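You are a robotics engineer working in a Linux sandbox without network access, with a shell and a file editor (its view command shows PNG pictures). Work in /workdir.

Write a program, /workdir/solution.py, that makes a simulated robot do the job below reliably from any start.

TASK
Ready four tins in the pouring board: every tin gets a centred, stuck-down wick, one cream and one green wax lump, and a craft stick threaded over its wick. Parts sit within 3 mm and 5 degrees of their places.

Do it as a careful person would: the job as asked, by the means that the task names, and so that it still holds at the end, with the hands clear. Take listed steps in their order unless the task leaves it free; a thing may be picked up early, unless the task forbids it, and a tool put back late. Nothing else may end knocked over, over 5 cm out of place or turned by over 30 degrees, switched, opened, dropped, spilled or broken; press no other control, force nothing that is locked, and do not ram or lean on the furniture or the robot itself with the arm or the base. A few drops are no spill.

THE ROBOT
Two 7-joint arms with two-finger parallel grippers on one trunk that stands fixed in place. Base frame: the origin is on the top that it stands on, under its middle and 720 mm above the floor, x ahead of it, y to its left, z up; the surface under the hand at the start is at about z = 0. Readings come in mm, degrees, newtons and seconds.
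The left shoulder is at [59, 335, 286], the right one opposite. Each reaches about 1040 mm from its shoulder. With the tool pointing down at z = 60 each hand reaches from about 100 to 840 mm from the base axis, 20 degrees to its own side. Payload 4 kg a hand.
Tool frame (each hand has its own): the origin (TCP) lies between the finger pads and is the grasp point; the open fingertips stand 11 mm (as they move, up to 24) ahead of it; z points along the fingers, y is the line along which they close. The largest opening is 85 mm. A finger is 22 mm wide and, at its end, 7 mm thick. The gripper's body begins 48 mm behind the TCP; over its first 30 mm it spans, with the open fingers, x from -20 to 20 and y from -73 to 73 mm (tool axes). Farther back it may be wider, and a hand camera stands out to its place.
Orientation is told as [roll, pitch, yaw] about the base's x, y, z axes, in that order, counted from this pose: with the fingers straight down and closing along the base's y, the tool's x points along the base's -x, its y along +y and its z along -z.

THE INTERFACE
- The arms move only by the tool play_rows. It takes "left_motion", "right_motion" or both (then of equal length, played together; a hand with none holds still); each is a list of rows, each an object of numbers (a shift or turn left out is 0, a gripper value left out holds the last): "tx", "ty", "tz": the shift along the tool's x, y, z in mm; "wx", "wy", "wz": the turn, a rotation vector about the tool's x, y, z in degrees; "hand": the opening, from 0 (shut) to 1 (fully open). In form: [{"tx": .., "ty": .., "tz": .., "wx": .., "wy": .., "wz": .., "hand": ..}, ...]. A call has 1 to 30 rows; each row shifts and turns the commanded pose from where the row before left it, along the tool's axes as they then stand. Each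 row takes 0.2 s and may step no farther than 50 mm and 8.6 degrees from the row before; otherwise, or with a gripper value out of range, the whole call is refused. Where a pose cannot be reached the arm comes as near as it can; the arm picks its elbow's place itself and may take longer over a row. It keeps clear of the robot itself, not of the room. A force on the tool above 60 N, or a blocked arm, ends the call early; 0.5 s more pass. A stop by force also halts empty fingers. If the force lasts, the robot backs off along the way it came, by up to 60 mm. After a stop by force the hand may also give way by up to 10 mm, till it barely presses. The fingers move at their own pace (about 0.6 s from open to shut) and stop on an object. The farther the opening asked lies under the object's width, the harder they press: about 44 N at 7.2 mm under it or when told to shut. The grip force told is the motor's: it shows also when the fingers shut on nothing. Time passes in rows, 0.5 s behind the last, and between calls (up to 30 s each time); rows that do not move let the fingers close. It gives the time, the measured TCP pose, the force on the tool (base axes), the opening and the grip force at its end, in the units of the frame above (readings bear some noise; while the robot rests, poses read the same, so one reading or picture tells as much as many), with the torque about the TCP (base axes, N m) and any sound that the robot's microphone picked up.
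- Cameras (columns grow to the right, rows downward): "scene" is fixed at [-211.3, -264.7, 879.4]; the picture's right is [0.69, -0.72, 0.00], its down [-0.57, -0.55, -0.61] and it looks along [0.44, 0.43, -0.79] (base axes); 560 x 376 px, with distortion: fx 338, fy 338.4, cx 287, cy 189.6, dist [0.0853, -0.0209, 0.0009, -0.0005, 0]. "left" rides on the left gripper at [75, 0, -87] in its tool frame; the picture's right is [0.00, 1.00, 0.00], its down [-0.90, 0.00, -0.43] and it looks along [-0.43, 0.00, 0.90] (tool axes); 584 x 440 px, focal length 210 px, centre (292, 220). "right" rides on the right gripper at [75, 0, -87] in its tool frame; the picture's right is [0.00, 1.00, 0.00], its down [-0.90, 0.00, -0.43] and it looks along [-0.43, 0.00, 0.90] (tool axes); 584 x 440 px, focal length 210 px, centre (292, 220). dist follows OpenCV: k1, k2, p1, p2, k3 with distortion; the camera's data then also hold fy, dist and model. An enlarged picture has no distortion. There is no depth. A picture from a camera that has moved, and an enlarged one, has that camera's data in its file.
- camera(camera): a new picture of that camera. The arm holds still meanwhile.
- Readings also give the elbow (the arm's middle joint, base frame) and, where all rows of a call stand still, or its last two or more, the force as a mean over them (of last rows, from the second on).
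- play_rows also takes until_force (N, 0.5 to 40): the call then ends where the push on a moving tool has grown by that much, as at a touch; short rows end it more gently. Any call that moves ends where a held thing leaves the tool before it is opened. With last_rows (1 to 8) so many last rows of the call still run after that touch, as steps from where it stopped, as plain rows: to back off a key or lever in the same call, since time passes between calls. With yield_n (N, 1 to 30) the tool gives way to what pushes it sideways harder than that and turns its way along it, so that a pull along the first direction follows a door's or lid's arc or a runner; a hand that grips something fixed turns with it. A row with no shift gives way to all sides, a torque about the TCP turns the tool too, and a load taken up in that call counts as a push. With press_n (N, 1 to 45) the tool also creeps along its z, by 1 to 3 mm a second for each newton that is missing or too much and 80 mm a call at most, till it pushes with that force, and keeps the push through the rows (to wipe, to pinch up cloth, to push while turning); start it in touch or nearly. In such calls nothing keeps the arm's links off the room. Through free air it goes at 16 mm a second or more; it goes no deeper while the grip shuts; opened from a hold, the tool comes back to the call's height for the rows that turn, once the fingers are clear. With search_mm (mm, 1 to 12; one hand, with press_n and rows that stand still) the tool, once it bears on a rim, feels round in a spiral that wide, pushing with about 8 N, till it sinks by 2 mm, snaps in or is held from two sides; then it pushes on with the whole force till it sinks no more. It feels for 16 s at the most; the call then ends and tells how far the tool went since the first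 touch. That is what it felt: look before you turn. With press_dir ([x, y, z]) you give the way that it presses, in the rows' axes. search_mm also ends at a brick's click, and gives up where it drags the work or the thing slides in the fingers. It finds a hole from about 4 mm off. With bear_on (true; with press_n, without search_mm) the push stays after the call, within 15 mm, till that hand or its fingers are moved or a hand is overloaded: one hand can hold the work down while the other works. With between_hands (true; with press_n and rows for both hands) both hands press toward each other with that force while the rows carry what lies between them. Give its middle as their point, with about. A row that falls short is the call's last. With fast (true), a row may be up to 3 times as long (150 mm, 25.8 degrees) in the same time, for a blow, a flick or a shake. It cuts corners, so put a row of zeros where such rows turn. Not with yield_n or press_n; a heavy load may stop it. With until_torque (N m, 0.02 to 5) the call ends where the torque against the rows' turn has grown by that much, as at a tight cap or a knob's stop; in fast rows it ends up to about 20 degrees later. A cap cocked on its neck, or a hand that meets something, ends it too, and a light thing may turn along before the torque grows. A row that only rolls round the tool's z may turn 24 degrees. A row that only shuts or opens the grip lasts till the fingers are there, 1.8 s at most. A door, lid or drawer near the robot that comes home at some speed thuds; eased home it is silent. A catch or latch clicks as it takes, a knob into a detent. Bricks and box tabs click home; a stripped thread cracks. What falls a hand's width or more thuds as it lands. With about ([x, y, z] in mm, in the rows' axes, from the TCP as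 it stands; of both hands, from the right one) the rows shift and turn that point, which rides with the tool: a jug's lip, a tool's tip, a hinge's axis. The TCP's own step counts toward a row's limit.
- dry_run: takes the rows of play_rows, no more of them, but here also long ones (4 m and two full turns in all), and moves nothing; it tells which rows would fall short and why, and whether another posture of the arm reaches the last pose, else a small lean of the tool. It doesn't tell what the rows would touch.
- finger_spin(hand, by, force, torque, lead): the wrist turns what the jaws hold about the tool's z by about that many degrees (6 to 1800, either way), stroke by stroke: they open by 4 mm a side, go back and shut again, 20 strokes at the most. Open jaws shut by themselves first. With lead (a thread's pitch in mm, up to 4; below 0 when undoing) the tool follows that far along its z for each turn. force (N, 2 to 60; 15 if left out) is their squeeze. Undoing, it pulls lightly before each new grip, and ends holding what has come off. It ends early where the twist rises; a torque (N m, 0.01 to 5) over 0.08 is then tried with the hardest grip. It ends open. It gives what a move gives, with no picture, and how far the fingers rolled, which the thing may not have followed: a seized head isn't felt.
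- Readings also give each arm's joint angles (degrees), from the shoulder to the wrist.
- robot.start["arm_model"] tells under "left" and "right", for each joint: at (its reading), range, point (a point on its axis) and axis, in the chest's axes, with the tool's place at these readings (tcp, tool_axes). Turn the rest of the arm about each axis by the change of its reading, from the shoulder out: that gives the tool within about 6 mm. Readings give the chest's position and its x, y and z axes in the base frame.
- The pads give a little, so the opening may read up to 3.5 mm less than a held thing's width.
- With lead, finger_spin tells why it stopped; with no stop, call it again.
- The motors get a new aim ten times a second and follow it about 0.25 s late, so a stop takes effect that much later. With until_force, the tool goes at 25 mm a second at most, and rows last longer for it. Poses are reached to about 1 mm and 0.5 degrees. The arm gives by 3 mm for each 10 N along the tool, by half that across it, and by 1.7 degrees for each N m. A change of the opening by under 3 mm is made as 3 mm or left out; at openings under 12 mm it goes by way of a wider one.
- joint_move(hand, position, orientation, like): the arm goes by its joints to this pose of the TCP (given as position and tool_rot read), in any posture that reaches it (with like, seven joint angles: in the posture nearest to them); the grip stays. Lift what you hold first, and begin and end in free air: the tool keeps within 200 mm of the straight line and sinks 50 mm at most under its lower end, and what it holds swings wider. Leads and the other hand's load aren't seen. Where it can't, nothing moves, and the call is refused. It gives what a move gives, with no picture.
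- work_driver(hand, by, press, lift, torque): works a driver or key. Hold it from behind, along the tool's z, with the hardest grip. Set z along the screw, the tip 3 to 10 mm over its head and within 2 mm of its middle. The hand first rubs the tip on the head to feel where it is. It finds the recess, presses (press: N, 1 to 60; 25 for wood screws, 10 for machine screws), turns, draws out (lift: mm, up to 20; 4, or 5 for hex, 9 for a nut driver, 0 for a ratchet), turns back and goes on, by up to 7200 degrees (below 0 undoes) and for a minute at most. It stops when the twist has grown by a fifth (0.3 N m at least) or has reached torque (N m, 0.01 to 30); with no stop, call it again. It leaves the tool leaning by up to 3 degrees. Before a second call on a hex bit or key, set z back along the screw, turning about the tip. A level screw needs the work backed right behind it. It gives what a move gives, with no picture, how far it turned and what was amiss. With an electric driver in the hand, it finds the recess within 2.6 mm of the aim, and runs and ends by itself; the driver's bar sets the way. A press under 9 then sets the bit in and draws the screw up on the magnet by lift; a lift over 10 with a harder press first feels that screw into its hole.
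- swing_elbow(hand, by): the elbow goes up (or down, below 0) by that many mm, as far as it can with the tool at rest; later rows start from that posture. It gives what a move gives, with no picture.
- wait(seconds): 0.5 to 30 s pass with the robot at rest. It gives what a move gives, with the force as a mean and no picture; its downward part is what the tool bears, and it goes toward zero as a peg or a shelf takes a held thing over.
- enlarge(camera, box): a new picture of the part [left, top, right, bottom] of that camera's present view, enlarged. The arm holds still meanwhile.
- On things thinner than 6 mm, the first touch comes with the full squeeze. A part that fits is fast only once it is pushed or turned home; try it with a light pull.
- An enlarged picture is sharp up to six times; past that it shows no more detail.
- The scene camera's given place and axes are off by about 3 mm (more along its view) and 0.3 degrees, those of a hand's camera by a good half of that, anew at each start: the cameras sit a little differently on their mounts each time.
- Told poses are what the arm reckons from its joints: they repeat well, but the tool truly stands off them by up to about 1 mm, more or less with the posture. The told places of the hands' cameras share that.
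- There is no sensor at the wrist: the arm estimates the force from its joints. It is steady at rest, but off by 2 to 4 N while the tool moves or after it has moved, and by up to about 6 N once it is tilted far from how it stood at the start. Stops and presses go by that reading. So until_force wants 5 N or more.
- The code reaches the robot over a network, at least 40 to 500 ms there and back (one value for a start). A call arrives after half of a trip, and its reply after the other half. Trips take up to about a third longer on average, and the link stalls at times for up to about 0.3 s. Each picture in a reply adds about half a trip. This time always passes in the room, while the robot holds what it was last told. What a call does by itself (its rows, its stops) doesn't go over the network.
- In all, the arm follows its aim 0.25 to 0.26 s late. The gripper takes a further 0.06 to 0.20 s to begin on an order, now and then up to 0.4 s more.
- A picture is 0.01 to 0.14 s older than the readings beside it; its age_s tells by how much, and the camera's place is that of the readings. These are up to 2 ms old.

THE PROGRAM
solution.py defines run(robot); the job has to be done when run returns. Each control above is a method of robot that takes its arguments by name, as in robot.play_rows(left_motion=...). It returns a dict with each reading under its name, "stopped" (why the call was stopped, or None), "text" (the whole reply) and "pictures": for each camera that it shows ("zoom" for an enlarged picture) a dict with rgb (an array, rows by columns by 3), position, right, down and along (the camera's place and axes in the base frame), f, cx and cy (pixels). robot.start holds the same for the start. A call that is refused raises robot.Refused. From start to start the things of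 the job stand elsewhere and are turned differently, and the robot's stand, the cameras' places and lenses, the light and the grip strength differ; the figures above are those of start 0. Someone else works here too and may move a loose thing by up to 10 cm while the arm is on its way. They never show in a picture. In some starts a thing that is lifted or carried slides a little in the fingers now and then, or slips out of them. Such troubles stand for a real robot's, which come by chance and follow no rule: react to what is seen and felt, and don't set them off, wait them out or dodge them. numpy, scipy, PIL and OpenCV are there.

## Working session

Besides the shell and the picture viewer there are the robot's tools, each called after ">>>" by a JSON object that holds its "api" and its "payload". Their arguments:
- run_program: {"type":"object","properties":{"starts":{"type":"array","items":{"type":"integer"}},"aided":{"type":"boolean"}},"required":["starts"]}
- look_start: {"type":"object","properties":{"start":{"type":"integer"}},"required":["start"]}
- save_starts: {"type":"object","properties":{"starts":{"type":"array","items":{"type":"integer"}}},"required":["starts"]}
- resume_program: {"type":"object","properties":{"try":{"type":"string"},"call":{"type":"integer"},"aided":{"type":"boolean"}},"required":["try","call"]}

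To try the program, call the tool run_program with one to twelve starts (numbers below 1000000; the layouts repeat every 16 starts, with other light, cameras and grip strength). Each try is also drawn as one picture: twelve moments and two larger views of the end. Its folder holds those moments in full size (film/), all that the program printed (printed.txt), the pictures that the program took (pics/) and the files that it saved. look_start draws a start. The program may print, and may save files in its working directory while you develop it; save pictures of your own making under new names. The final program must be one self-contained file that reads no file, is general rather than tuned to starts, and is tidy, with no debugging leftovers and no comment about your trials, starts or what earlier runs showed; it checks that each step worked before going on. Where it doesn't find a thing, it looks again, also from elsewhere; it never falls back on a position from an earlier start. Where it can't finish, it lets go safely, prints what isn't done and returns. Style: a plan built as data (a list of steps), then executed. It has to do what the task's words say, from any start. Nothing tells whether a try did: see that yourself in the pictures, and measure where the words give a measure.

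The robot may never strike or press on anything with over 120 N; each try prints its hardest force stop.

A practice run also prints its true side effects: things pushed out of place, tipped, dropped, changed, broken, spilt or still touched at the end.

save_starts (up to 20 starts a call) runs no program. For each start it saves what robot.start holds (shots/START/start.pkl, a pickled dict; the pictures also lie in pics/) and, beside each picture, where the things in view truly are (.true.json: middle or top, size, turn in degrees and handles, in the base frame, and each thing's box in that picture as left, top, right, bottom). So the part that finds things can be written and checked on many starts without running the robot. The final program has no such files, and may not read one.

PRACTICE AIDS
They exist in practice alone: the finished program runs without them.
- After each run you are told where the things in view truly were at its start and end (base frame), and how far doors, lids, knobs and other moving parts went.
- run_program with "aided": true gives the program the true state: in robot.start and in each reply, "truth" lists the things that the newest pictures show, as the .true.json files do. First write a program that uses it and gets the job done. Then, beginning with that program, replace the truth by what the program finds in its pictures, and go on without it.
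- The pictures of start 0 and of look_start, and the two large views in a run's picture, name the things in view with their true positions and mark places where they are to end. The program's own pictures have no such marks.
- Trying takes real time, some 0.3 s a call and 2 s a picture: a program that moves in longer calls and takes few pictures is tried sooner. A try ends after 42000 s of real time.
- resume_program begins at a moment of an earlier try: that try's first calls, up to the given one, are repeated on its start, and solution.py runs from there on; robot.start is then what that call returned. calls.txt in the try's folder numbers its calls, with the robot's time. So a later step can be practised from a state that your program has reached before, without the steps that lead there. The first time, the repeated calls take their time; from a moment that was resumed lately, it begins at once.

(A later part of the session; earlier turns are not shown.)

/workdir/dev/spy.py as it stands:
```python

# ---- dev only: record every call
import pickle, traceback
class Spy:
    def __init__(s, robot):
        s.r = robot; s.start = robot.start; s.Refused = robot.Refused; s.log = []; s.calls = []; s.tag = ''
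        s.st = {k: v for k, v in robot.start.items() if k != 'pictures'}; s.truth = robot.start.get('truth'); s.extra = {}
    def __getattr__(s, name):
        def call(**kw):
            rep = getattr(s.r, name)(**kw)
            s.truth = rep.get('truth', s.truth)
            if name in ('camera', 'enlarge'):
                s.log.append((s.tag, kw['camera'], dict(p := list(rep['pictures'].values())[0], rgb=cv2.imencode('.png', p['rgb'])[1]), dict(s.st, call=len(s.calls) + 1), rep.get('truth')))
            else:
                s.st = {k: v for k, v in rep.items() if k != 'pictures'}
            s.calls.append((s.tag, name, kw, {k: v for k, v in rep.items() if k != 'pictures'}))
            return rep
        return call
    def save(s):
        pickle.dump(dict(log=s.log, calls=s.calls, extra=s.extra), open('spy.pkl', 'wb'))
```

```bash
cd /workdir && sed -n 290,560p src/70_job.py; cat dev/full.py dev/tilt.py build.sh
```

```text
            raise Hopeless("no arm reaches that recess")
        return options

    def choose(self, things, options):
        """The best transfer of one of the things, given arms and grips with what they cost."""
        best = NO_TRANSFER
        for grip_cost, arm, grip in sorted(options, key=lambda option: option[0]):
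            for thing in things:
                cost = grip_cost + 300 * (1 - thing.support) + 150 * self.tried[thing, arm, id(grip)]
                if cost < best.cost:
                    approach = best_approach(arm, thing.upright, grip.tool,
                                             range(0, 360, thing.kind.period or 15),
                                             HANDLING[thing.kind].open_to, [thing])
                    best = cheaper(best, Transfer(cost + approach.cost, arm, thing, grip, approach))
        return best

    def fetch(self, kind, slot):
        """Take a thing of a kind in a grip with which it can be put into a slot. Gives the grip."""
        if not self.room.loose(kind):
            self.search([kind])
        things = self.room.loose(kind)
        if not things:
            raise Hopeless(f"no {kind.name} was found")
        options = self.options(HANDLING[kind], slot)
        transfer = direct = self.choose([thing for thing in things if not thing.askew], options)
        if direct.arm is None:
            transfer = self.choose(things, [(grip.cost + 100 * arm.resting, arm, grip)
                                            for arm in self.arms for grip in HANDLING[kind].makeshifts])
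        if transfer.arm is None:
            for thing in things:
                self.room.strike_off(thing)
            raise Trouble(f"no {kind.name} can be reached")
        self.tried[transfer.thing, transfer.arm, id(transfer.grip)] += 1
        self.calibrate(transfer.arm)
        self.vacated += [direct.thing] if transfer is direct else []
        self.take(transfer)
        if transfer is not direct:
            self.set_aside([arm for _, arm, _ in options])
            raise Moved(f"the {kind.name} was set down for a better grip")
        return transfer.grip

    def take_back(self, thing):
        """Pick a thing up again that is not quite in its place. Gives the grip."""
        handling = HANDLING[thing.kind]
        cost, arm, grip = self.options(handling, thing.slot)[0]
        approach = self.way_in(arm, handling, thing.slot, grip)
        arm.grip(handling.let_go + 1)
        arm.travel(approach.start, approach.posture)
        self.pick_up(Transfer(cost, arm, thing, grip, approach))
        return grip

    def come_over(self, arm, handling, slot, grip):
        """Bring a hand over a place, and measure the board on the way. Gives that place."""
        approach = self.way_in(arm, handling, slot, grip)
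        if approach.posture is not None:
            self.look_into(arm, slot, approach.start)
            approach = self.way_in(arm, handling, slot, grip)
        if approach.posture is None:
            raise Trouble("the way to the recess is not clear")
        arm.travel(approach.start, approach.posture)
        return self.place_of(handling, slot) @ pose(yaw=approach.turn)

    def find_board_again(self, distance):
        middle = self.board.middle
        return self.room.note_board(self.camera_over(middle, distance).take(), middle, 200)

    def look_into(self, arm, slot, tool):
        """Look straight down into a slot, and measure the board anew by that view."""
        mouth, level = (RIM, RECESS_FLOOR) if self.room.in_slot(slot) else (RECESS, 0)
        board, seat = self.board, pose(SLOTS[slot], 0, level)
        for distance in (300, 400, 470):
            self.look_down(arm, carry(board.pose, (SLOTS[slot], 0, TIN_FLOOR)), tool)
            view = arm.camera.close_up(carry(board.pose @ seat, mouth[0]), 30)
            by_edges, edge_support = fit(BOARD.parts, board.pose, [view], (4, 4, 3, 0, 0, 3), 7)
            guess = raised(by_edges, -by_edges[2, 3]) @ seat
            at, support = fit_level([mouth], guess, view, reach=10)
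            self.supports = (edge_support, support)  #dev
            if min(edge_support, support) > 0.5 and abs(inverse(guess) @ at)[1, 3] < 4:
                self.room.move_board(board, at @ inverse(seat))
                return view
            self.find_board_again(distance)
        raise Trouble("the board is not where it was seen")

    def set_tin(self, at, slot):
        self.bring((raised(at, 32), 25))
        self.bring((raised(at, 12), 5), (raised(at, -4), 1.5), until_force=10)
        if self.height_over(at) > 13:
            raise Trouble("something lies in the recess")
        self.let_go(slot)

    @staticmethod
    def bear_down(arm, home):
        """Press hard towards a tool pose and ease off again. Gives how far the tool stayed over it."""
        above, short = arm.aim, 2.0
        for force in (30, 42, 48):
            aim = arm.bearing(raised(home, short), force)
            arm.move(*[(raised(home, 5), 4)] * (arm.aim is above), (aim, 3), *[(aim, 1)] * 3)
            short = (arm.tool - home)[2, 3]
            print("pressed", (arm.tool - home)[:3, 3], arm.reading("contact_force"))  #dev
            if arm.reading("contact_force")[2] > 43:
                break
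        arm.move((raised(home, short + 1), 5), (above, 8))
        return short

    def press_tin(self, slot):
        """Push a tin home by its floor. If it jams, feel round its rim and push where that is high."""
        _, arm, grip = self.options(ON_FLOOR, slot)[0]
        arm.grip(0)
        at = self.come_over(arm, ON_FLOOR, slot, grip)
        above = arm.aim
        arm.move((raised(at, 50) @ grip.tool, 25))
        if arm.touch(38, force=12, step=5):
            raise Trouble("the fingers do not pass into the tin")
        short = self.bear_down(arm, at @ grip.tool)
        arm.move((above, 20))
        jammed = short > 2.5
        for angle in (45, 225, 135, 315) if short > 0.8 else ():
            on_rim = at @ pose(yaw=angle) @ pose(27.6, 0, TIN_RIM - TIN_FLOOR, -angle) @ grip.tool
            arm.move((raised(on_rim, 30), 20), (raised(on_rim, 12), 10))
            arm.touch(20, force=7, step=2)
            if (arm.tool - on_rim)[2, 3] > short + 0.9:
                jammed = True
                self.bear_down(arm, on_rim)
            arm.move((raised(on_rim, 40), 12))
        if jammed:
            raise Trouble("the tin jammed")

    @staticmethod
    def press_wick(arm):
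        """Press the gripped wick on the floor, and keep pressing till the fingers are off it."""
        if not arm.touch(13):
            raise Trouble("the wick's foot does not meet the floor")
        above, pressed = raised(arm.aim, 55), arm.bearing(arm.aim, 5)
        arm.load_width = 0.0
        arm.move((pressed, 5), *[(pressed, 1)] * 5, (raised(pressed, -8), 2, HANDLING[WICK].let_go))
        return above

    def stick_wick(self, at, slot):
        arm = self.holder
        self.bring((raised(at, 5), 20))
        above = self.press_wick(arm)
        self.hand_over(slot).pose = at
        arm.move((raised(arm.aim, 16), 8), (above, 15))

    def lay_lump(self, at, slot):
        """Pass the tin's mouth nearer to its middle, then go out past the wick's foot and down."""
        middle = self.place_of(HANDLING[WICK], slot)
        outward = unit((at - middle)[:3, 3])
        entry = pose(*-3.2 * outward) @ at
        at = pose(*outward * (0.9 + 0.5 * outward @ (self.placed(WICK, slot).pose - middle)[:3, 3])) @ at
        self.bring((raised(entry, 70), 25), (raised(entry, 46), 12))
        if self.bring((raised(entry, 26), 5), (raised(at, 16), 4), (raised(at, 5), 5), until_force=7):
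            raise Trouble("the lump does not pass into the tin")
        self.holder.touch(5.5)
        self.let_go(slot)

    def thread_stick(self, at, slot):
        """Lower a stick with its hole over the wick till it lies on the rim."""
        at[:2, 3] = self.placed(WICK, slot).pose[:2, 3]
        for shift in ((0, 0), (0, 2), (0, -2), (2, 0), (-2, 0)):
            over = at @ pose(*shift)
            self.bring((raised(over, 34), 20))
            self.bring((raised(over, 26), 1), (raised(at, 0.5), 3), until_force=6)
            if self.height_over(at) < 6:
                return self.let_go(slot)
            print("blocked:", self.height_over(at))  #dev
            self.bring((raised(over, 34), 5))
        raise Trouble("the wick does not pass through the hole")

    def secure_wick(self, slot):
        """Press a wick down once more, since the least touch of the stick can loosen it."""
        self.furnish(slot, STICK)
        _, arm, grip = self.options(OVER_STICK, slot)[0]
        arm.grip(OVER_STICK.let_go)
        at = self.come_over(arm, OVER_STICK, slot, grip)
        at[:2, 3] = self.placed(WICK, slot).pose[:2, 3]
        arm.move((raised(at, 14) @ grip.tool, 25))
        if arm.touch(14, force=9, step=5):
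            raise Trouble("the fingers met the wick")
        arm.grip(0)
        if not arm.spans(OVER_STICK.width):
            raise Trouble("the fingers missed the wick")
        above = self.press_wick(arm)
        arm.move((raised(arm.aim, 16), 8), (above, 15))
        if not self.sits_well(arm, self.placed(STICK, slot)):
            raise Trouble("the stick has shifted")

    def sits_well(self, arm, thing):
        """Look at a thing in its slot. Tells whether it is well within the tolerance."""
        kind, handling = thing.kind, HANDLING[thing.kind]
        view = self.look_into(arm, thing.slot, arm.aim)
        if kind is TIN:
            return True
        place, thing.support = self.place_of(handling, thing.slot), 0.0
        for x, y, yaw in itertools.product((0, -6, 6), (0, -7, 7), (0, -25, 25) if kind.period else [0]):
            at, support = fit_level(handling.marks, place @ pose(x, y, 0, yaw), view, 8 * bool(kind.period))
            if support > thing.support:
                thing.pose, thing.support = at, support
            if support > 0.75:
                break
        print("inspected", twist_of(inverse(place) @ thing.pose)[[0, 1, 5]], round(thing.support, 2))  #dev
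        if thing.support < 0.45:
            self.room.strike_off(thing)
            raise Trouble(f"the {kind.name} is not seen in its place")
        return apart(place, thing.pose) < handling.within and abs(heading(inverse(place) @ thing.pose)) < 4

    def furnish(self, slot, kind):
        """Bring a thing into its place in a slot, unless it sits there already."""
        handling, thing = HANDLING[kind], self.placed(kind, slot)
        if thing and self.sits_well(self.options(handling, slot)[0][1], thing):
            return
        grip = self.take_back(thing) if thing else self.fetch(kind, slot)
        arm = self.holder
        at = self.come_over(arm, handling, slot, grip)
        self.check_hold()
        {TIN: self.set_tin, WICK: self.stick_wick, CREAM: self.lay_lump, GREEN: self.lay_lump,
         STICK: self.thread_stick}[kind](at, slot)
        if not self.sits_well(arm, self.placed(kind, slot)):
            raise Trouble(f"the {kind.name} is off its place")

    def check_contents(self, slot):
        for kind in (WICK, CREAM, GREEN):
            self.furnish(slot, kind)

    def survey(self):
        if not self.overviews:
            self.map_room()
        self.search([BOARD, *KINDS])
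        if self.room.lacks(BOARD):
            raise Hopeless("the board was not found")
        if not (self.find_board_again(300) or self.find_board_again(420)):
            self.room.strike_off(self.board)
            raise Moved("the board is not where it was seen")

    def clear_hands(self):
        """Lift the hands clear, and put down what one of them holds."""
        for arm in self.arms:
            if arm is not self.holder and arm.reading("finger_force") > 5:
                arm.grip(min(WIDEST, arm.opening + 8))
            if arm.aim[2, 3] < 130:
                arm.move((raised(arm.aim, 135 - arm.aim[2, 3]), 12))
        if self.holder:
            self.set_aside(self.arms)

    def stand_back(self):
        for arm in self.arms:
            arm.retire()

    def perform(self, step):
        """Try a step till it works, or has failed too often. Tells whether it worked."""
        self.tried.clear()
        for _ in range(TRIES):
            try:
                if self.troubled:
                    self.clear_hands()
                self.troubled = False
                step.action(self, *step.arguments)
                return True
            except (Trouble, ValueError) as trouble:
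                print(f"{step.name}: {trouble}")
                if not isinstance(trouble, Trouble): print(traceback.format_exc())  #dev
                self.troubled = True
                if isinstance(trouble, Dropped) and self.holder:
                    self.room.lose(self.held, self.holder.trail)
                    self.forget_held()
                if isinstance(trouble, Hopeless):
                    break
        return False
NAMES={'pouring board':BOARD,'small gold tin':TIN,'sticky-footed wick':WICK,'soy wax lump':CREAM,'green wax lump':GREEN,'drilled craft stick':STICK}
np.set_printoptions(precision=1,suppress=True,linewidth=200)
def run(robot):
    import builtins
    spy=Spy(robot);lines=[];spy.extra['states']={}
    def log(*a): lines.append(f'[{len(spy.calls)} {spy.st["time"]:.0f}s] '+' '.join(map(str,a)))
    globals()["print"]=lambda *a:log("!!" if ":" in str(a[0]) else " ",*a)
    def wrap(name,after):
        f=getattr(Job,name)
        def g(self,*a,**k):
            r=f(self,*a,**k);after(self,r,*a);return r
        setattr(Job,name,g)
    wrap('measure',lambda j,r,t,*v:(len(v)>1 or not r) and log('  measure',len(v),r,twist_of(t.pose),np.int32(np.array(j.supports)*100)))
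    wrap('take',lambda j,r,t,*a:log('  took',t.arm.side,'cost',round(t.cost),'grip',t.grip.cost,'open',t.arm.opening,'inhand',twist_of(t.grip.tool@j.in_hand)) or setattr(j,'g',t.grip))
    wrap('check_hold',lambda j,r,*a:log('  hold',j.slide,round(j.held.support,2)))
    wrap('look_into',lambda j,r,*a:log('  board',twist_of(j.board.pose)[[0,1,5]],np.int32(np.array(j.supports)*100)))
    wrap('search',lambda j,r,*a:log('  found',[sum(t.kind is k for t in j.room.things) for k in (BOARD,*KINDS)]))
    job=Job(spy);plan=make_plan();first=0;failed=set()
    if 'RESUME' in globals():
        first,state=RESUME[0],pickle.loads(RESUME[1]);r=job.room
        r.table,r.half_size,fx,th,arms=state;r.fixtures=ROBOT_POSTS+[Block(*b) for b in fx if b[3]>40];r.things=[Thing((BOARD,*KINDS)[k],p,1.,s) for k,p,s in th]
        for a,(rest,tone,err,cal) in zip(job.arms,arms): a.rest=rest;a.camera.table_tone=tone;a.camera.mount_error=err;a.camera.calibrated=cal
    try:
        for i,step in list(enumerate(plan))[first:globals().get('LAST',99)]:
            r=job.room
            spy.extra['states'][i]=(len(spy.calls),pickle.dumps((r.table,r.half_size,[tuple(b) for b in r.fixtures],[((BOARD,*KINDS).index(t.kind),t.pose,t.slot) for t in r.things],[(a.rest,a.camera.table_tone,a.camera.mount_error,a.camera.calibrated) for a in job.arms])))
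            spy.tag=f'{i:02d} {step.name}';log(spy.tag);
            if step.needs in failed or not job.perform(step): failed.add(step.name);log('FAILED',step.name)
            if sum('!!' in l for l in lines)>24: break
        if 'after' in globals(): spy.tag='after';after(job,spy,log)
    except Exception: log(traceback.format_exc());builtins.print("CRASH")
    for a in job.arms: spy.extra[a.side]=(a.camera.table_tone,a.camera.mount_error);log(a.side,np.round(a.camera.mount_error,2).tolist())
    open('log.txt','w').write('\n'.join(lines)+'\n');spy.save()
def after(job,spy,log):
    B=job.board.pose;best=None
    spy.tag='final'
    for x,yaw in ((-80,0),(80,180)):
        o=min(((a,*job.viewpoint(a,carry(B,(x,0,0)),215,heading(B)+yaw,[0,-30,30],0)) for a in job.arms),key=lambda o:o[1]+150*o[0].resting)
        if o[2] is not None: o[0].travel(*o[2:]);o[0].camera.take()
    spy.tag='after'
    for arm in job.arms:
        for slot in (1,2):
            for turn in (45,135,225,315):
                for sg in (1,-1):
                    g=B@pose(SLOTS[slot],0,38,turn)@FINGERS_DOWN;P=B@pose(z=130)
                    way=[raised(g,90),g,raised(g,110)]+[P@pose(roll=sg*a)@inverse(P)@raised(g,110) for a in (20,40,60)]
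                    Q=np.array([arm.linkage.postures(t)[0] for t in way])
                    if np.isfinite(Q).all() and np.abs(np.diff(Q,axis=0)).max()<45 and arm.clearance(Q,hand_spheres(60),arm.partner.body(arm.partner.rest),job.room.things).min()>5:
                        c=awkwardness(Q).max()+100*arm.resting
                        if best is None or c<best[0]: best=(c,arm,way,Q[0])
    if best is None: return log('TILT not found')
    _,arm,way,q=best
    arm.grip(68);arm.travel(way[0],q);arm.move((way[1],10));arm.grip(50)
    arm.move((way[2],8));arm.move(*[(t,8) for t in way[3:]]);spy.wait(seconds=3)
    arm.move(*[(t,8) for t in way[4:1:-1]]);arm.move((raised(way[1],1),8));arm.grip(68);arm.move((way[0],10))
    out=[]
    for s in range(4):
        v=job.look_into(arm,s,arm.aim);c=job.place_of(HANDLING[STICK],s)
        at,su=max((fit_level(STICK.parts,c@pose(x,0),v,8) for x in (0,-8,8,-16,16,-22,22)),key=lambda r:r[1])
        T=[t for t in spy.truth or [] if 'footed' in t['name'] and length((t['centre']-c[:3,3])[:2])<33]
        out.append((round(float(length((T[0]['centre']-c[:3,3])[:2])),1),T[0]['tilt']) if T else ('stick',round(apart(at,c),1),round(float(su),2)))
    log('TILT found',out)
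    arm.retire()
#!/bin/sh
# ./build.sh -> clean solution.py ; ./build.sh dev/x.py -> with spy and dev run()
cd /workdir
if [ $# -eq 0 ]; then cat src/*.py | grep -v "#dev$" > solution.py; else cat src/*.py dev/spy.py "$@" > solution.py; fi
python3 -m py_compile solution.py
```

```bash
cd /workdir && ./build.sh dev/full.py dev/tilt.py && df -h . | tail -1 && ls runs 2>/dev/null | tail -3; ls; cat dev/tr.sh; cat dev/asp.py
```

```text
/dev/vda        252G  5.8G   76G   8% /
034_start94
034_start95
035_start82
__pycache__
build.sh
dev
montage.py
pics
runs
shots
solution.py
src
src_ctx4
start0
truth_table.py
#!/bin/sh
# dev/tr.sh 027 : troubles of all tries of a run
for d in /workdir/runs/$1*; do echo "== $(basename $d) $(tail -1 $d/log.txt | cut -d']' -f1)]"; grep -E '!!|found|Error' $d/log.txt | grep -v 'better grip' | sed -E 's/ [0-9]+s\]/]/; s/!! //' | awk '{k=$0; sub(/^\[[0-9]+\] +/,"",k); if(k==p) printf " %s",$1; else printf "%s%s",(NR>1?"\n":""),substr($0,1,170); p=k} END{print ""}'; done
exec(open('/workdir/dev/load.py').read())
def oblong(thing, view):
    cloud, change = thing.kind.parts[0]
    points, normals = outline(view, thing.pose, cloud)
    pixels, scale = view.pixels(carry(thing.pose, points)), view.scale(thing.middle)
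    edges, _ = nearest_edges(view.image(change), pixels, normals, 1.5 * scale)
    out = np.sum((edges - pixels) * normals, axis=1) / scale
    sides = [np.median(out[(sign * points[:, axis] > 6) & (np.abs(points[:, 1 - axis]) < 5)]) for axis in (0, 1) for sign in (1, -1)]
    return sides @ np.array([1, 1, -1, -1])
for r in sorted(glob.glob('/workdir/runs/034*')):
    r=r[14:];d=load(r);out=[]
    I=[i for i,l in enumerate(d['log']) if 'lump' in l[0] and l[2]['f']>1000 and d['log'][i-1][2]['f']<220]
    for v in views(d,I):
        K=CREAM if 'cream' in v.tag else GREEN
        ray=v.pose[:3,:3]@np.r_[(PICTURE_SIZE/2-v.centre)/v.focal,1];p=v.pose[:3,3]-ray*(v.pose[2,3]-9)/ray[2]
        t=best_fit(K,[pose(*p[:2],0,y) for y in (0,30,60)],[v],(4,4,4,0,0,20))
        if t.support>.7: out.append(f'{K.name[0]}{abs(oblong(t,v)):.2f}')
    print(r,*out)
```

>>> {"api": "run_program", "payload": {"starts": [80,82,85,87,91,92,99,100], "aided": true}}

```text
start 80: the program ran to its end; ended at 1425 s after 757 calls; force stops 1, the hardest at 60 N; side effects: none; picture: runs/036_start80/film.png
truly, at the start (base frame, mm): pouring board middle [521.0, 112.0, 9.0], turned -15.0 degrees; small gold tin middle [133.0, 421.0, 20.0], turned -128.0 degrees; sticky-footed wick middle [101.0, -23.0, 37.0], turned 15.0 degrees; soy wax lump middle [375.0, 516.0, 15.0], turned -88.0 degrees; green wax lump middle [336.0, 650.0, 9.0], turned 132.0 degrees; drilled craft stick middle [431.0, -57.0, 15.0], turned -60.0 degrees; small gold tin middle [166.0, 244.0, 20.0], turned 22.0 degrees; sticky-footed wick middle [113.0, -68.0, 37.0], turned 15.0 degrees; soy wax lump middle [434.0, 355.0, 9.0], turned -87.0 degrees; green wax lump middle [167.0, 588.0,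 9.0], turned 108.0 degrees; drilled craft stick middle [455.0, -99.0, 15.0], turned -60.0 degrees; small gold tin middle [287.0, 152.0, 20.0], turned -23.0 degrees; sticky-footed wick middle [125.0, -112.0, 37.0], turned 15.0 degrees; soy wax lump middle [479.0, 350.0, 9.0], turned -80.0 degrees; drilled craft stick middle [479.0, -140.0, 15.0], turned -60.0 degrees; small gold tin middle [328.0, 254.0, 20.0], turned -51.0 degrees
truly, at the end (base frame, mm): pouring board middle [521.0, 112.0, 9.0], turned -16.0 degrees; small gold tin middle [412.0, 144.0, 28.0], turned -129.0 degrees; sticky-footed wick middle [412.0, 143.0, 44.0], turned -38.0 degrees; drilled craft stick middle [558.0, 102.0, 49.0], turned -16.0 degrees; small gold tin middle [485.0, 123.0, 28.0], turned -39.0 degrees; drilled craft stick middle [412.0, 142.0, 49.0], turned -16.0 degrees; small gold tin middle [558.0, 102.0, 28.0], turned -24.0 degrees; soy wax lump middle [498.0, 114.0, 19.0], turned -107.0 degrees; green wax lump middle [396.0, 144.0, 19.0], turned -20.0 degrees; drilled craft stick middle [484.0, 122.0, 49.0], turned -16.0 degrees; small gold tin middle [631.0, 81.0, 28.0], turned -98.0 degrees; sticky-footed wick middle [484.0, 122.0, 44.0], turned -102.0 degrees; soy wax lump middle [426.0, 136.0, 19.0], turned 163.0 degrees; green wax lump middle [468.0, 123.0, 19.0], turned 71.0 degrees; drilled craft stick middle [631.0, 81.0, 49.0], turned -16.0 degrees

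start 82: the program ran to its end; ended at 1093 s after 627 calls; force stops 0; side effects: none; picture: runs/036_start82/film.png
truly, at the start (base frame, mm): pouring board middle [271.0, 374.0, 9.0], turned 48.0 degrees; small gold tin middle [433.0, 253.0, 20.0], turned -30.0 degrees; sticky-footed wick middle [260.0, 180.0, 37.0], turned -51.0 degrees; soy wax lump middle [684.0, 699.0, 9.0], turned 23.0 degrees; green wax lump middle [354.0, 330.0, 9.0], turned -104.0 degrees; drilled craft stick middle [390.0, 50.0, 15.0], turned -136.0 degrees; small gold tin middle [584.0, 748.0, 20.0], turned -122.0 degrees; sticky-footed wick middle [224.0, 151.0, 37.0], turned -51.0 degrees; soy wax lump middle [606.0, 453.0, 9.0], turned 139.0 degrees; green wax lump middle [584.0, 581.0, 9.0], turned -132.0 degrees; drilled craft stick middle [355.0, 17.0, 15.0], turned -136.0 degrees; small gold tin middle [412.0, 141.0, 20.0], turned -169.0 degrees; sticky-footed wick middle [188.0, 122.0, 37.0], turned -51.0 degrees; soy wax lump middle [516.0, 461.0, 9.0], turned 77.0 degrees; green wax lump middle [702.0, 358.0, 9.0], turned 99.0 degrees; drilled craft stick middle [321.0, -16.0, 15.0], turned -136.0 degrees
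truly, at the end (base frame, mm): pouring board middle [273.0, 377.0, 9.0], turned 49.0 degrees; small gold tin middle [248.0, 349.0, 28.0], turned 49.0 degrees; sticky-footed wick middle [298.0, 406.0, 45.0], turned 45.0 degrees; soy wax lump middle [346.0, 446.0, 20.0], turned -119.0 degrees; green wax lump middle [261.0, 358.0, 20.0], turned -132.0 degrees; drilled craft stick middle [249.0, 348.0, 49.0], turned -131.0 degrees; small gold tin middle [348.0, 462.0, 28.0], turned 136.0 degrees; sticky-footed wick middle [248.0, 349.0, 45.0], turned -44.0 degrees; soy wax lump middle [301.0, 389.0, 20.0], turned 14.0 degrees; green wax lump middle [314.0, 404.0, 20.0], turned -76.0 degrees; drilled craft stick middle [299.0, 405.0, 49.0], turned -132.0 degrees; small gold tin middle [198.0, 292.0, 28.0], turned -75.0 degrees; sticky-footed wick middle [198.0, 291.0, 45.0], turned 46.0 degrees; green wax lump middle [362.0, 472.0, 20.0], turned 138.0 degrees; drilled craft stick middle [349.0, 461.0, 49.0], turned -131.0 degrees; small gold tin middle [298.0, 406.0, 28.0], turned 50.0 degrees

start 85: the program ran to its end; ended at 1461 s after 771 calls; force stops 0; side effects: none; picture: runs/036_start85/film.png
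truly, at the start (base frame, mm): pouring board middle [456.0, 387.0, 9.0], turned 31.0 degrees; small gold tin middle [471.0, 594.0, 20.0], turned -48.0 degrees; sticky-footed wick middle [235.0, 251.0, 37.0], turned -17.0 degrees; soy wax lump middle [798.0, 645.0, 15.0], turned -51.0 degrees; green wax lump middle [803.0, 564.0, 15.0], turned -123.0 degrees; drilled craft stick middle [439.0, 107.0, 15.0], turned -138.0 degrees; small gold tin middle [627.0, 532.0, 20.0], turned -112.0 degrees; sticky-footed wick middle [221.0, 207.0, 37.0], turned -17.0 degrees; soy wax lump middle [692.0, 321.0, 9.0], turned -59.0 degrees; green wax lump middle [575.0, 598.0, 9.0], turned -115.0 degrees; drilled craft stick middle [403.0, 75.0, 15.0], turned -138.0 degrees; small gold tin middle [749.0, 524.0, 20.0], turned -33.0 degrees; sticky-footed wick middle [208.0, 163.0, 37.0], turned -17.0 degrees; soy wax lump middle [941.0, 660.0, 9.0], turned 117.0 degrees; green wax lump middle [681.0, 444.0, 9.0], turned 75.0 degrees; drilled craft stick middle [367.0, 43.0, 15.0], turned -138.0 degrees
truly, at the end (base frame, mm): pouring board middle [454.0, 384.0, 9.0], turned 31.0 degrees; small gold tin middle [355.0, 326.0, 28.0], turned -123.0 degrees; sticky-footed wick middle [486.0, 404.0, 45.0], turned -32.0 degrees; soy wax lump middle [489.0, 387.0, 19.0], turned -178.0 degrees; green wax lump middle [567.0, 443.0, 20.0], turned -160.0 degrees; drilled craft stick middle [486.0, 403.0, 49.0], turned -149.0 degrees; small gold tin middle [486.0, 404.0, 28.0], turned -111.0 degrees; sticky-footed wick middle [551.0, 442.0, 45.0], turned -55.0 degrees; soy wax lump middle [345.0, 314.0, 20.0], turned -148.0 degrees; green wax lump middle [436.0, 359.0, 20.0], turned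 178.0 degrees; drilled craft stick middle [422.0, 363.0, 49.0], turned -149.0 degrees; small gold tin middle [421.0, 365.0, 28.0], turned 13.0 degrees; soy wax lump middle [540.0, 431.0, 20.0], turned -57.0 degrees; drilled craft stick middle [355.0, 325.0, 49.0], turned -149.0 degrees; small gold tin middle [551.0, 443.0, 28.0], turned -32.0 degrees; green wax lump middle [502.0, 407.0, 19.0], turned -151.0 degrees

start 87: the program ran to its end; ended at 1064 s after 706 calls; force stops 0; side effects: none; picture: runs/036_start87/film.png
truly, at the start (base frame, mm): pouring board middle [514.0, 52.0, 9.0], turned -37.0 degrees; small gold tin middle [400.0, 418.0, 20.0], turned 170.0 degrees; sticky-footed wick middle [204.0, 274.0, 37.0], turned -59.0 degrees; soy wax lump middle [464.0, 347.0, 9.0], turned 37.0 degrees; green wax lump middle [699.0, 423.0, 9.0], turned -132.0 degrees; drilled craft stick middle [280.0, 136.0, 15.0], turned -140.0 degrees; small gold tin middle [657.0, 239.0, 20.0], turned -72.0 degrees; sticky-footed wick middle [164.0, 250.0, 37.0], turned -59.0 degrees; soy wax lump middle [687.0, 488.0, 9.0], turned 38.0 degrees; green wax lump middle [643.0, 433.0, 9.0], turned -175.0 degrees; drilled craft stick middle [243.0, 105.0, 15.0], turned -140.0 degrees; small gold tin middle [535.0, 363.0, 20.0], turned -139.0 degrees; sticky-footed wick middle [125.0, 226.0, 37.0], turned -59.0 degrees; soy wax lump middle [510.0, 479.0, 9.0], turned -49.0 degrees; green wax lump middle [529.0, 172.0, 9.0], turned -151.0 degrees; drilled craft stick middle [206.0, 74.0, 15.0], turned -140.0 degrees
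truly, at the end (base frame, mm): pouring board middle [512.0, 52.0, 9.0], turned -37.0 degrees; small gold tin middle [603.0, -17.0, 28.0], turned 133.0 degrees; sticky-footed wick middle [423.0, 121.0, 44.0], turned -115.0 degrees; soy wax lump middle [437.0, 116.0, 19.0], turned -35.0 degrees; green wax lump middle [415.0, 136.0, 19.0], turned -134.0 degrees; drilled craft stick middle [483.0, 76.0, 49.0], turned 142.0 degrees; small gold tin middle [543.0, 29.0, 28.0], turned -124.0 degrees; sticky-footed wick middle [543.0, 29.0, 45.0], turned 11.0 degrees; drilled craft stick middle [424.0, 122.0, 49.0], turned -37.0 degrees; small gold tin middle [482.0, 75.0, 28.0], turned -162.0 degrees; sticky-footed wick middle [483.0, 75.0, 44.0], turned 40.0 degrees; drilled craft stick middle [543.0, 30.0, 49.0], turned -37.0 degrees; small gold tin middle [422.0, 121.0, 28.0], turned 128.0 degrees; sticky-footed wick middle [603.0, -17.0, 45.0], turned 74.0 degrees; soy wax lump middle [498.0, 71.0, 19.0], turned 148.0 degrees; green wax lump middle [475.0, 90.0, 19.0], turned -41.0 degrees

start 91: the program ran to its end; ended at 1644 s after 770 calls; force stops 0; side effects: none; picture: runs/036_start91/film.png
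truly, at the start (base frame, mm): pouring board middle [278.0, 37.0, 9.0], turned -5.0 degrees; small gold tin middle [287.0, 257.0, 20.0], turned 129.0 degrees; sticky-footed wick middle [204.0, -136.0, 37.0], turned -24.0 degrees; soy wax lump middle [6.0, 397.0, 9.0], turned 82.0 degrees; green wax lump middle [265.0, 326.0, 9.0], turned 25.0 degrees; drilled craft stick middle [440.0, -108.0, 15.0], turned -117.0 degrees; small gold tin middle [49.0, 208.0, 20.0], turned -166.0 degrees; sticky-footed wick middle [185.0, -178.0, 37.0], turned -24.0 degrees; green wax lump middle [261.0, 448.0, 9.0], turned -167.0 degrees; drilled craft stick middle [418.0, -150.0, 15.0], turned -117.0 degrees; small gold tin middle [17.0, 498.0, 20.0], turned 26.0 degrees; sticky-footed wick middle [166.0, -220.0, 37.0], turned -24.0 degrees; soy wax lump middle [382.0, 629.0, 9.0], turned -127.0 degrees; green wax lump middle [403.0, 298.0, 9.0], turned -173.0 degrees; drilled craft stick middle [396.0, -193.0, 15.0], turned -117.0 degrees; small gold tin middle [281.0, 163.0, 20.0], turned -16.0 degrees
truly, at the end (base frame, mm): pouring board middle [277.0, 37.0, 9.0], turned -4.0 degrees; small gold tin middle [315.0, 34.0, 28.0], turned 80.0 degrees; soy wax lump middle [173.0, 32.0, 19.0], turned -40.0 degrees; green wax lump middle [148.0, 42.0, 19.0], turned 85.0 degrees; drilled craft stick middle [164.0, 44.0, 49.0], turned -5.0 degrees; small gold tin middle [164.0, 46.0, 28.0], turned -110.0 degrees; soy wax lump middle [254.0, 32.0, 20.0], turned 76.0 degrees; green wax lump middle [225.0, 33.0, 20.0], turned 89.0 degrees; drilled craft stick middle [240.0, 38.0, 49.0], turned -5.0 degrees; small gold tin middle [240.0, 40.0, 28.0], turned -39.0 degrees; sticky-footed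 wick middle [240.0, 39.0, 45.0], turned 48.0 degrees; drilled craft stick middle [316.0, 32.0, 49.0], turned 175.0 degrees; small gold tin middle [391.0, 28.0, 28.0], turned -36.0 degrees; sticky-footed wick middle [164.0, 45.0, 44.0], turned -102.0 degrees; green wax lump middle [304.0, 22.0, 19.0], turned 119.0 degrees; drilled craft stick middle [391.0, 26.0, 49.0], turned -5.0 degrees

start 92: the program ran to its end; ended at 1082 s after 696 calls; force stops 0; side effects: pour tin is still touched; picture: runs/036_start92/film.png
truly, at the start (base frame, mm): pouring board middle [400.0, 31.0, 9.0], turned -175.0 degrees; small gold tin middle [202.0, 357.0, 20.0], turned -98.0 degrees; sticky-footed wick middle [262.0, -95.0, 37.0], turned -11.0 degrees; soy wax lump middle [459.0, 528.0, 9.0], turned -168.0 degrees; green wax lump middle [409.0, 376.0, 9.0], turned -6.0 degrees; drilled craft stick middle [426.0, -83.0, 15.0], turned -110.0 degrees; small gold tin middle [296.0, 352.0, 20.0], turned 143.0 degrees; sticky-footed wick middle [253.0, -140.0, 37.0], turned -11.0 degrees; soy wax lump middle [264.0, 421.0, 9.0], turned -77.0 degrees; green wax lump middle [428.0, 569.0, 11.0], turned 177.0 degrees; drilled craft stick middle [410.0, -129.0, 15.0], turned -110.0 degrees; small gold tin middle [301.0, 234.0, 20.0], turned -128.0 degrees; sticky-footed wick middle [244.0, -185.0, 37.0], turned -11.0 degrees; green wax lump middle [463.0, 371.0, 9.0], turned -69.0 degrees; drilled craft stick middle [394.0, -174.0, 15.0], turned -110.0 degrees; small gold tin middle [432.0, 196.0, 20.0], turned 159.0 degrees
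truly, at the end (base frame, mm): pouring board middle [427.0, 34.0, 9.0], turned -175.0 degrees; small gold tin middle [541.0, 44.0, 28.0], turned -168.0 degrees; sticky-footed wick middle [392.0, 30.0, 47.0], turned -21.0 degrees; soy wax lump middle [303.0, 24.0, 20.0], turned 5.0 degrees; green wax lump middle [456.0, 31.0, 29.0], turned -97.0 degrees; drilled craft stick middle [313.0, 26.0, 49.0], turned -175.0 degrees; small gold tin middle [451.0, 29.0, 47.0], turned 87.0 degrees; sticky-footed wick middle [462.0, 25.0, 58.0], turned 22.0 degrees; soy wax lump middle [445.0, 14.0, 36.0], turned 14.0 degrees; green wax lump middle [428.0, 569.0, 11.0], turned 177.0 degrees; drilled craft stick middle [394.0, 30.0, 51.0], turned 166.0 degrees; small gold tin middle [391.0, 31.0, 30.0], turned -137.0 degrees; green wax lump middle [406.0, 29.0, 20.0], turned 175.0 degrees; drilled craft stick middle [466.0, 24.0, 60.0], turned -121.0 degrees; small gold tin middle [314.0, 24.0, 28.0], turned 178.0 degrees; sticky-footed wick middle [541.0, 43.0, 45.0], turned -100.0 degrees
CRASH

start 99: the program ran to its end; ended at 1115 s after 728 calls; force stops 1, the hardest at 60 N; side effects: none; picture: runs/036_start99/film.png
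truly, at the start (base frame, mm): pouring board middle [254.0, 109.0, 9.0], turned 174.0 degrees; small gold tin middle [30.0, 541.0, 20.0], turned -79.0 degrees; sticky-footed wick middle [139.0, 0.0, 37.0], turned 14.0 degrees; soy wax lump middle [466.0, 509.0, 9.0], turned 116.0 degrees; green wax lump middle [434.0, 345.0, 9.0], turned -66.0 degrees; drilled craft stick middle [372.0, -20.0, 15.0], turned -115.0 degrees; small gold tin middle [371.0, 277.0, 20.0], turned -82.0 degrees; sticky-footed wick middle [151.0, -45.0, 37.0], turned 14.0 degrees; soy wax lump middle [211.0, 571.0, 15.0], turned -31.0 degrees; green wax lump middle [286.0, 296.0, 9.0], turned -4.0 degrees; drilled craft stick middle [352.0, -63.0, 15.0], turned -115.0 degrees; small gold tin middle [376.0, 419.0, 20.0], turned -18.0 degrees; sticky-footed wick middle [162.0, -89.0, 37.0], turned 14.0 degrees; soy wax lump middle [474.0, 277.0, 9.0], turned -70.0 degrees; drilled craft stick middle [332.0, -107.0, 15.0], turned -115.0 degrees; small gold tin middle [400.0, 712.0, 20.0], turned -26.0 degrees
truly, at the end (base frame, mm): pouring board middle [258.0, 107.0, 9.0], turned 174.0 degrees; small gold tin middle [145.0, 119.0, 28.0], turned 170.0 degrees; sticky-footed wick middle [147.0, 119.0, 44.0], turned -16.0 degrees; drilled craft stick middle [221.0, 109.0, 49.0], turned 174.0 degrees; small gold tin middle [372.0, 96.0, 28.0], turned -87.0 degrees; sticky-footed wick middle [221.0, 111.0, 45.0], turned -12.0 degrees; soy wax lump middle [161.0, 113.0, 19.0], turned -98.0 degrees; drilled craft stick middle [146.0, 118.0, 49.0], turned -6.0 degrees; small gold tin middle [296.0, 103.0, 28.0], turned -5.0 degrees; green wax lump middle [131.0, 111.0, 19.0], turned 91.0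 degrees; drilled craft stick middle [372.0, 95.0, 49.0], turned 173.0 degrees; small gold tin middle [221.0, 111.0, 28.0], turned -107.0 degrees; soy wax lump middle [235.0, 103.0, 20.0], turned -104.0 degrees; green wax lump middle [206.0, 106.0, 20.0], turned 87.0 degrees; drilled craft stick middle [297.0, 102.0, 49.0], turned 173.0 degrees

start 100: the program ran to its end; ended at 1120 s after 691 calls; force stops 0; side effects: none; picture: runs/036_start100/film.png
truly, at the start (base frame, mm): pouring board middle [268.0, 118.0, 9.0], turned 30.0 degrees; sticky-footed wick middle [240.0, -114.0, 37.0], turned 5.0 degrees; soy wax lump middle [501.0, 192.0, 9.0], turned 107.0 degrees; green wax lump middle [303.0, 642.0, 9.0], turned -104.0 degrees; drilled craft stick middle [469.0, -144.0, 15.0], turned -119.0 degrees; small gold tin middle [461.0, 376.0, 20.0], turned 91.0 degrees; sticky-footed wick middle [244.0, -159.0, 37.0], turned 5.0 degrees; soy wax lump middle [154.0, 672.0, 9.0], turned -15.0 degrees; green wax lump middle [458.0, 446.0, 9.0], turned -68.0 degrees; drilled craft stick middle [445.0, -186.0, 15.0], turned -119.0 degrees; small gold tin middle [271.0, 369.0, 20.0], turned 113.0 degrees; sticky-footed wick middle [247.0, -205.0, 37.0], turned 5.0 degrees; soy wax lump middle [376.0, 551.0, 15.0], turned -92.0 degrees; green wax lump middle [450.0, 311.0, 9.0], turned 58.0 degrees; drilled craft stick middle [422.0, -228.0, 15.0], turned -119.0 degrees; small gold tin middle [427.0, 622.0, 20.0], turned -131.0 degrees
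truly, at the end (base frame, mm): pouring board middle [271.0, 117.0, 9.0], turned 29.0 degrees; small gold tin middle [370.0, 173.0, 28.0], turned 56.0 degrees; sticky-footed wick middle [371.0, 172.0, 45.0], turned 17.0 degrees; soy wax lump middle [163.0, 47.0, 19.0], turned 41.0 degrees; green wax lump middle [320.0, 136.0, 20.0], turned 114.0 degrees; drilled craft stick middle [173.0, 60.0, 49.0], turned -151.0 degrees; small gold tin middle [171.0, 61.0, 28.0], turned -44.0 degrees; soy wax lump middle [360.0, 161.0, 20.0], turned 31.0 degrees; drilled craft stick middle [240.0, 97.0, 49.0], turned -151.0 degrees; small gold tin middle [304.0, 136.0, 28.0], turned 127.0 degrees; sticky-footed wick middle [304.0, 135.0, 45.0], turned 35.0 degrees; drilled craft stick middle [305.0, 134.0, 49.0], turned -151.0 degrees; small gold tin middle [238.0, 98.0, 28.0], turned -131.0 degrees; soy wax lump middle [293.0, 123.0, 20.0], turned 124.0 degrees; green wax lump middle [386.0, 177.0, 20.0], turned 29.0 degrees; drilled craft stick middle [371.0, 171.0, 49.0], turned -151.0 degrees
```

```bash
cd /workdir && dev/tr.sh 036; tail -12 runs/036_start92/log.txt | cut -c1-200
```

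```text
== 036_start100 [691 1120s]
[34]   found [1, 4, 4, 5, 4, 4]
[269] tin 4, wick: the wick is off its place
[689] TILT found [(1.2, 0), ('stick', 2.6, 0.94), (0.6, 0), (1.5, 0)]
== 036_start80 [754 1425s]
[41]   found [1, 4, 4, 4, 4, 4]
[117] tin 2, pressed home: the right arm was stopped: stopped in row 12 (right hand): the force on the tool passed its limit at 60 N (the readings are from after the stop
[169] tin 4, set in: joint_move was refused: it found no way there; nothing moved
[470] tin 3, green lump: the green lump does not lie as it was seen
[752] TILT found [(1.9, 0), (2.4, 0), ('stick', 1.5, 0.97), (1.2, 0)]
== 036_start82 [627 1093s]
[35]   found [1, 4, 4, 5, 4, 4]
[287] tin 1, cream lump: no arm reaches that recess
[626] TILT found [(0.8, 0), (0.4, 0), (0.6, 0), ('stick', 1.4, 0.95)]
== 036_start85 [771 1461s]
[25]   found [1, 4, 4, 4, 4, 4]
[44] tin 1, set in: the tin does not lie as it was seen
[81] tin 2, set in: the tin is not where it was seen
[623] tin 4, stick: it slipped out of the fingers
[627]   found [1, 4, 4, 4, 4, 4]
[637] tin 4, stick: the fingers met something beside the stick [648] [659] [670] [681] [692] [703]
[769] TILT found [('stick', 1.2, 0.93), (1.6, 0), (1.8, 0), (1.5, 0)]
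== 036_start87 [706 1064s]
[37]   found [1, 4, 4, 5, 4, 5]
[161] tin 4, set in: it slipped out of the fingers
[170]   found [1, 4, 4, 5, 4, 5]
[293] tin 4, wick: the wick is off its place
[704] TILT found [('stick', 1.6, 0.94), (0.7, 0), (1.0, 0), (1.3, 0)]
== 036_start91 [770 1644s]
[64]   found [1, 4, 4, 7, 4, 4]
[258] tin 3, wick: the wick is not where it was seen
[285] tin 4, wick: the wick is not where it was seen
[337] tin 2, cream lump: the cream lump does not lie as it was seen
[768] TILT found [(0.6, 0), (0.6, 0), (0.7, 0), ('stick', 1.6, 0.89)]
== 036_start92 [672 1082s]
[42]   found [1, 4, 4, 4, 4, 4]
[79] tin 1, set in: the board is not where it was seen
[404] tin 4, cream lump: joint_move was refused: it found no way there; nothing moved [411] [418] [426] [433] [440] [448] [455]
== 036_start99 [728 1115s]
[36]   found [1, 4, 4, 4, 4, 4]
[77] tin 1, pressed home: the left arm was stopped: stopped in row 8 (left hand): the force on the tool passed its limit at 60 N (the readings are from after the stop); t
[726] TILT found [(1.1, 0), ('stick', 1.4, 0.96), (0.2, 0), (1.6, 0)]
  File "solution.py", line 418, in grip
    self.move((self.aim, 1, opening))
    ~~~~~~~~~^^^^^^^^^^^^^^^^^^^^^^^^
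  File "solution.py", line 413, in move
    if self.command("play_rows", aims[min(first + 30, len(rows))], **motion, **options):
       ~~~~~~~~~~~~^^^^^^^^^^^^^^^^^^^^^^^^^^^^^^^^^^^^^^^^^^^^^^^^^^^^^^^^^^^^^^^^^^^^
  File "solution.py", line 396, in command
    raise Trouble(f"the {self.side} arm fell short")
<run_path>.Trouble: the right arm fell short

[672 1082s] left [0.46, -1.43, -1.74, 0.08, 0.15, -0.04]
[672 1082s] right [-0.12, 0.08, 0.06, -0.0, -0.15, 0.13]
```

```bash
cd /workdir && cat dev/calls.py dev/load.py dev/spy.py dev/res.py | cut -c1-260
```

```text
# python3 dev/calls.py 026_68 from to
import pickle,sys,numpy as np
d=pickle.load(open(f'/workdir/runs/{sys.argv[1].replace("_","_start")}/spy.pkl','rb'))
for n in range(int(sys.argv[2]),min(int(sys.argv[3]),len(d['calls']))+1):
    tag,name,kw,r=d['calls'][n-1]
    h=kw.get('hand') or kw.get('camera') or ('left' if 'left_motion' in kw else 'right')
    if name in('camera','enlarge'): print(n,name,h);continue
    rows=kw.get(h+'_motion',[])
    print(n,name[:5],h[0],len(rows),kw.get('until_force',''),f'{r["time"]:.0f}s',r[h+'_position'],np.round(r[h+'_tool_rot']),'F',np.round(r[h+'_contact_force']),'o',r[h+'_opening'],(r['stopped'] or '')[:70],r.get('sound',''))
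import glob,pickle,sys,json,os
sys.path.insert(0,'/workdir/dev')
from an import save
for _f in sorted(glob.glob('/workdir/src/[0-8]*.py')): exec(compile(open(_f).read(),_f,'exec'))
np.set_printoptions(precision=2,suppress=True,linewidth=200)
def robot_spheres(st):
    out=[]
    for h in ('left','right'):
        out.append(Linkage(h).spheres(np.array(st[h+'_joint angles'])[None],hand_spheres(min(85,st[h+'_opening'])))[0])
    return np.vstack(out)
def draw_block(im,b,cells,col):
    T=pose(b.x,b.y,0,b.yaw);hx,hy=b.half_x+b.radius,b.half_y+b.radius
    P=carry(T,[(hx,hy,0),(-hx,hy,0),(-hx,-hy,0),(hx,-hy,0)]);c=cells[1,0,0]-cells[0,0,0]
    cv2.polylines(im,[np.int32(np.round((P[:,1::-1]-cells[0,0,1::-1])/c))],True,col,1)
def load(r):
    d=pickle.load(open(f'/workdir/runs/{r}/spy.pkl','rb'))
    for l in d['log']: l[2]['rgb']=cv2.imdecode(l[2]['rgb'],1)
    return d
def views(d,tag=None,cams=None):
    if 'cams' not in d:
        d['cams']={h:Camera(None) for h in ('left','right')}
        for h,c in d['cams'].items():
            V=[View(p,c,robot_spheres(st)) for t,cc,p,st,tr in d['log'] if cc==h and t=='map']
            if V: c.learn_table_tone(V)
            if h in d['extra']: c.table_tone,c.mount_error=d['extra'][h]
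    out=[]
    for i,(t,c,p,st,tr) in enumerate(d['log']):
        if tag is None or (tag in t if isinstance(tag,str) else i in tag):
            v=View(p,d['cams'][c],robot_spheres(st));v.rgb=p['rgb'];v.st=st;v.truth=tr;v.tag=t;v.i=i;v.side=c
            r,pi,y=st[c+'_tool_rot'];v.tool=pose(*st[c+'_position'],y,pi,r)@TOLD_ZERO;out.append(v)
    return out
def overlay(v,things,im=None,col=(255,0,255),label=True):
    im=v.rgb.copy() if im is None else im
    for t in things:
        for cl,_ in t.kind.parts:
            P,_n=outline(v,t.pose,cl);px=v.pixels(carry(t.pose,P))
            for u in px[::max(1,len(px)//60)]: cv2.circle(im,tuple(np.int32(np.clip(u,-999,999)*8)),6,col,-1,cv2.LINE_AA,3)
        if label: cv2.putText(im,f'{t.kind.name[0]}{t.support*100:.0f}',tuple(np.int32(np.clip(px.max(0),10,[540,430]))),0,.4,(0,0,255),1)
    return im
def job_at(r,step,call=None):
    d=pickle.load(open(f'/workdir/runs/{r}/spy.pkl','rb'));n,s=d['extra']['states'][step];st={}
    for c in d['calls'][:call or n]: st.update(c[3])
    class R: start=st
    job=Job(R);r=job.room
    r.table,r.half_size,fx,th,arms=pickle.loads(s);r.fixtures=ROBOT_POSTS+[Block(*b) for b in fx if b[3]>40];r.things=[Thing((BOARD,*KINDS)[k],p,1.,s) for k,p,s in th]
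    for a,(rest,tone,err,cal) in zip(job.arms,arms): a.rest=rest;a.camera.table_tone=tone;a.camera.mount_error=err;a.camera.calibrated=cal
    return job

# ---- dev only: record every call
import pickle, traceback
class Spy:
    def __init__(s, robot):
        s.r = robot; s.start = robot.start; s.Refused = robot.Refused; s.log = []; s.calls = []; s.tag = ''
        s.st = {k: v for k, v in robot.start.items() if k != 'pictures'}; s.truth = robot.start.get('truth'); s.extra = {}
    def __getattr__(s, name):
        def call(**kw):
            rep = getattr(s.r, name)(**kw)
            s.truth = rep.get('truth', s.truth)
            if name in ('camera', 'enlarge'):
                s.log.append((s.tag, kw['camera'], dict(p := list(rep['pictures'].values())[0], rgb=cv2.imencode('.png', p['rgb'])[1]), dict(s.st, call=len(s.calls) + 1), rep.get('truth')))
            else:
                s.st = {k: v for k, v in rep.items() if k != 'pictures'}
            s.calls.append((s.tag, name, kw, {k: v for k, v in rep.items() if k != 'pictures'}))
            return rep
        return call
    def save(s):
        pickle.dump(dict(log=s.log, calls=s.calls, extra=s.extra), open('spy.pkl', 'wb'))
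# python3 dev/res.py 027_65 step [first [last]] > dev/r.py ; ./build.sh dev/full.py dev/r.py ; prints call number to stderr
exec(open('/workdir/dev/load.py').read())
r=sys.argv[1].replace("_","_start");d=load(r);a=list(map(int,sys.argv[2:]));n,s=d['extra']['states'][a[0]]
print(f'RESUME=({a[1] if len(a)>1 else a[0]},{s!r})');print(n,file=sys.stderr)
if len(a)>2: print(f'LAST={a[2]}')
T,H=pickle.loads(s)[:2];m=bare_table(views(d,range(6)),grid_of(T,*H,10.0))
print(f'def bare_table(v,c): return np.unpackbits(np.frombuffer({np.packbits(m).tobytes()!r},np.uint8))[:{m.size}].reshape({m.shape})')
```

```bash
cd /workdir && python3 dev/calls.py 036_92 396 413 | cut -c1-250; python3 dev/calls.py 036_80 163 172 | cut -c1-250; sed -n '400,412p' runs/036_start92/calls.txt | cut -c1-330
```

```text
396 enlarge left
397 play_ l 1  670s [512.5, 41.4, 131.3] [0. 0. 5.] F [-0.  2. -1.] o 27.6  
398 joint l 0  671s [471.1, 69.9, 181.9] [ 0. -0.  5.] F [1. 1. 0.] o 27.6  
399 joint l 0  679s [383.3, 371.6, 125.0] [  -7.   -9. -168.] F [ 0.  1. -1.] o 27.6  
400 joint l 0  687s [169.5, 447.9, 108.3] [-0. 15. 25.] F [2. 2. 0.] o 27.6  
401 camera left
402 enlarge left
403 joint l 0  692s [101.4, 433.7, 106.6] [-27.  -3. -18.] F [ 2.  2. -1.] o 27.6  
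404 joint l 0  695s [83.0, 422.2, 114.1] [-22. -23. -37.] F [ 3.  1. -1.] o 27.6  
405 play_ l 2  696s [82.4, 422.3, 134.7] [-22. -23. -37.] F [ 2.  3. -2.] o 27.6  
406 play_ l 1  697s [83.0, 421.9, 134.8] [-22. -23. -37.] F [ 2.  2. -2.] o 27.6  
407 joint l 0  702s [164.8, 458.8, 107.6] [ 0. 15. 32.] F [ 1.  2. -0.] o 27.6  
408 camera left
409 enlarge left
410 joint l 0  705s [122.1, 435.9, 108.5] [ 0. 31. 31.] F [2. 1. 0.] o 27.6  
411 joint l 0  706s [103.7, 424.3, 114.4] [ 0. 40. 31.] F [4. 1. 0.] o 27.6  
412 play_ l 2  707s [103.6, 424.1, 135.2] [ 0. 40. 31.] F [2. 2. 0.] o 27.6  
413 play_ l 1  708s [103.4, 424.0, 135.0] [ 0. 40. 31.] F [2. 2. 0.] o 27.6  
163 play_ r 4  342s [484.1, 120.9, 118.2] [  0.   0. 180.] F [ 2.  0. -0.] o 0.0  
164 play_ r 1  344s [484.1, 121.1, 118.5] [  0.  -0. 180.] F [ 1.  1. -0.] o 78.4  
165 joint r 0  352s [221.9, 370.6, 108.3] [  0.  15. -30.] F [1. 1. 1.] o 78.4  
166 camera right
167 enlarge right
168 joint r 0  355s [180.5, 394.7, 117.6] [  0.  22. -30.] F [ 1.  0. -2.] o 78.8  
169 joint r 0  357s [160.3, 406.4, 123.2] [  0.  26. -30.] F [-1. -0. -0.] o 78.8  
170 play_ r 1  358s [160.6, 406.4, 134.5] [  0.  26. -30.] F [-0.  1.  1.] o 78.4  
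171 play_ r 1  360s [160.6, 406.6, 134.7] [  0.  26. -30.] F [-0.  1.  1.] o 78.4  
172 joint r 0  362s [220.6, 369.9, 108.8] [ -0.  15. -30.] F [ 1.  0. -1.] o 78.8  
400 686.6 s joint_move
401 686.7 s camera
402 687.7 s enlarge
403 692.1 s joint_move
404 694.6 s joint_move
405 695.7 s play_rows
406 696.6 s play_rows
407 702.3 s joint_move
408 702.4 s camera
409 703.5 s enlarge
410 705.0 s joint_move
411 706.1 s joint_move
412 707.2 s play_rows
```

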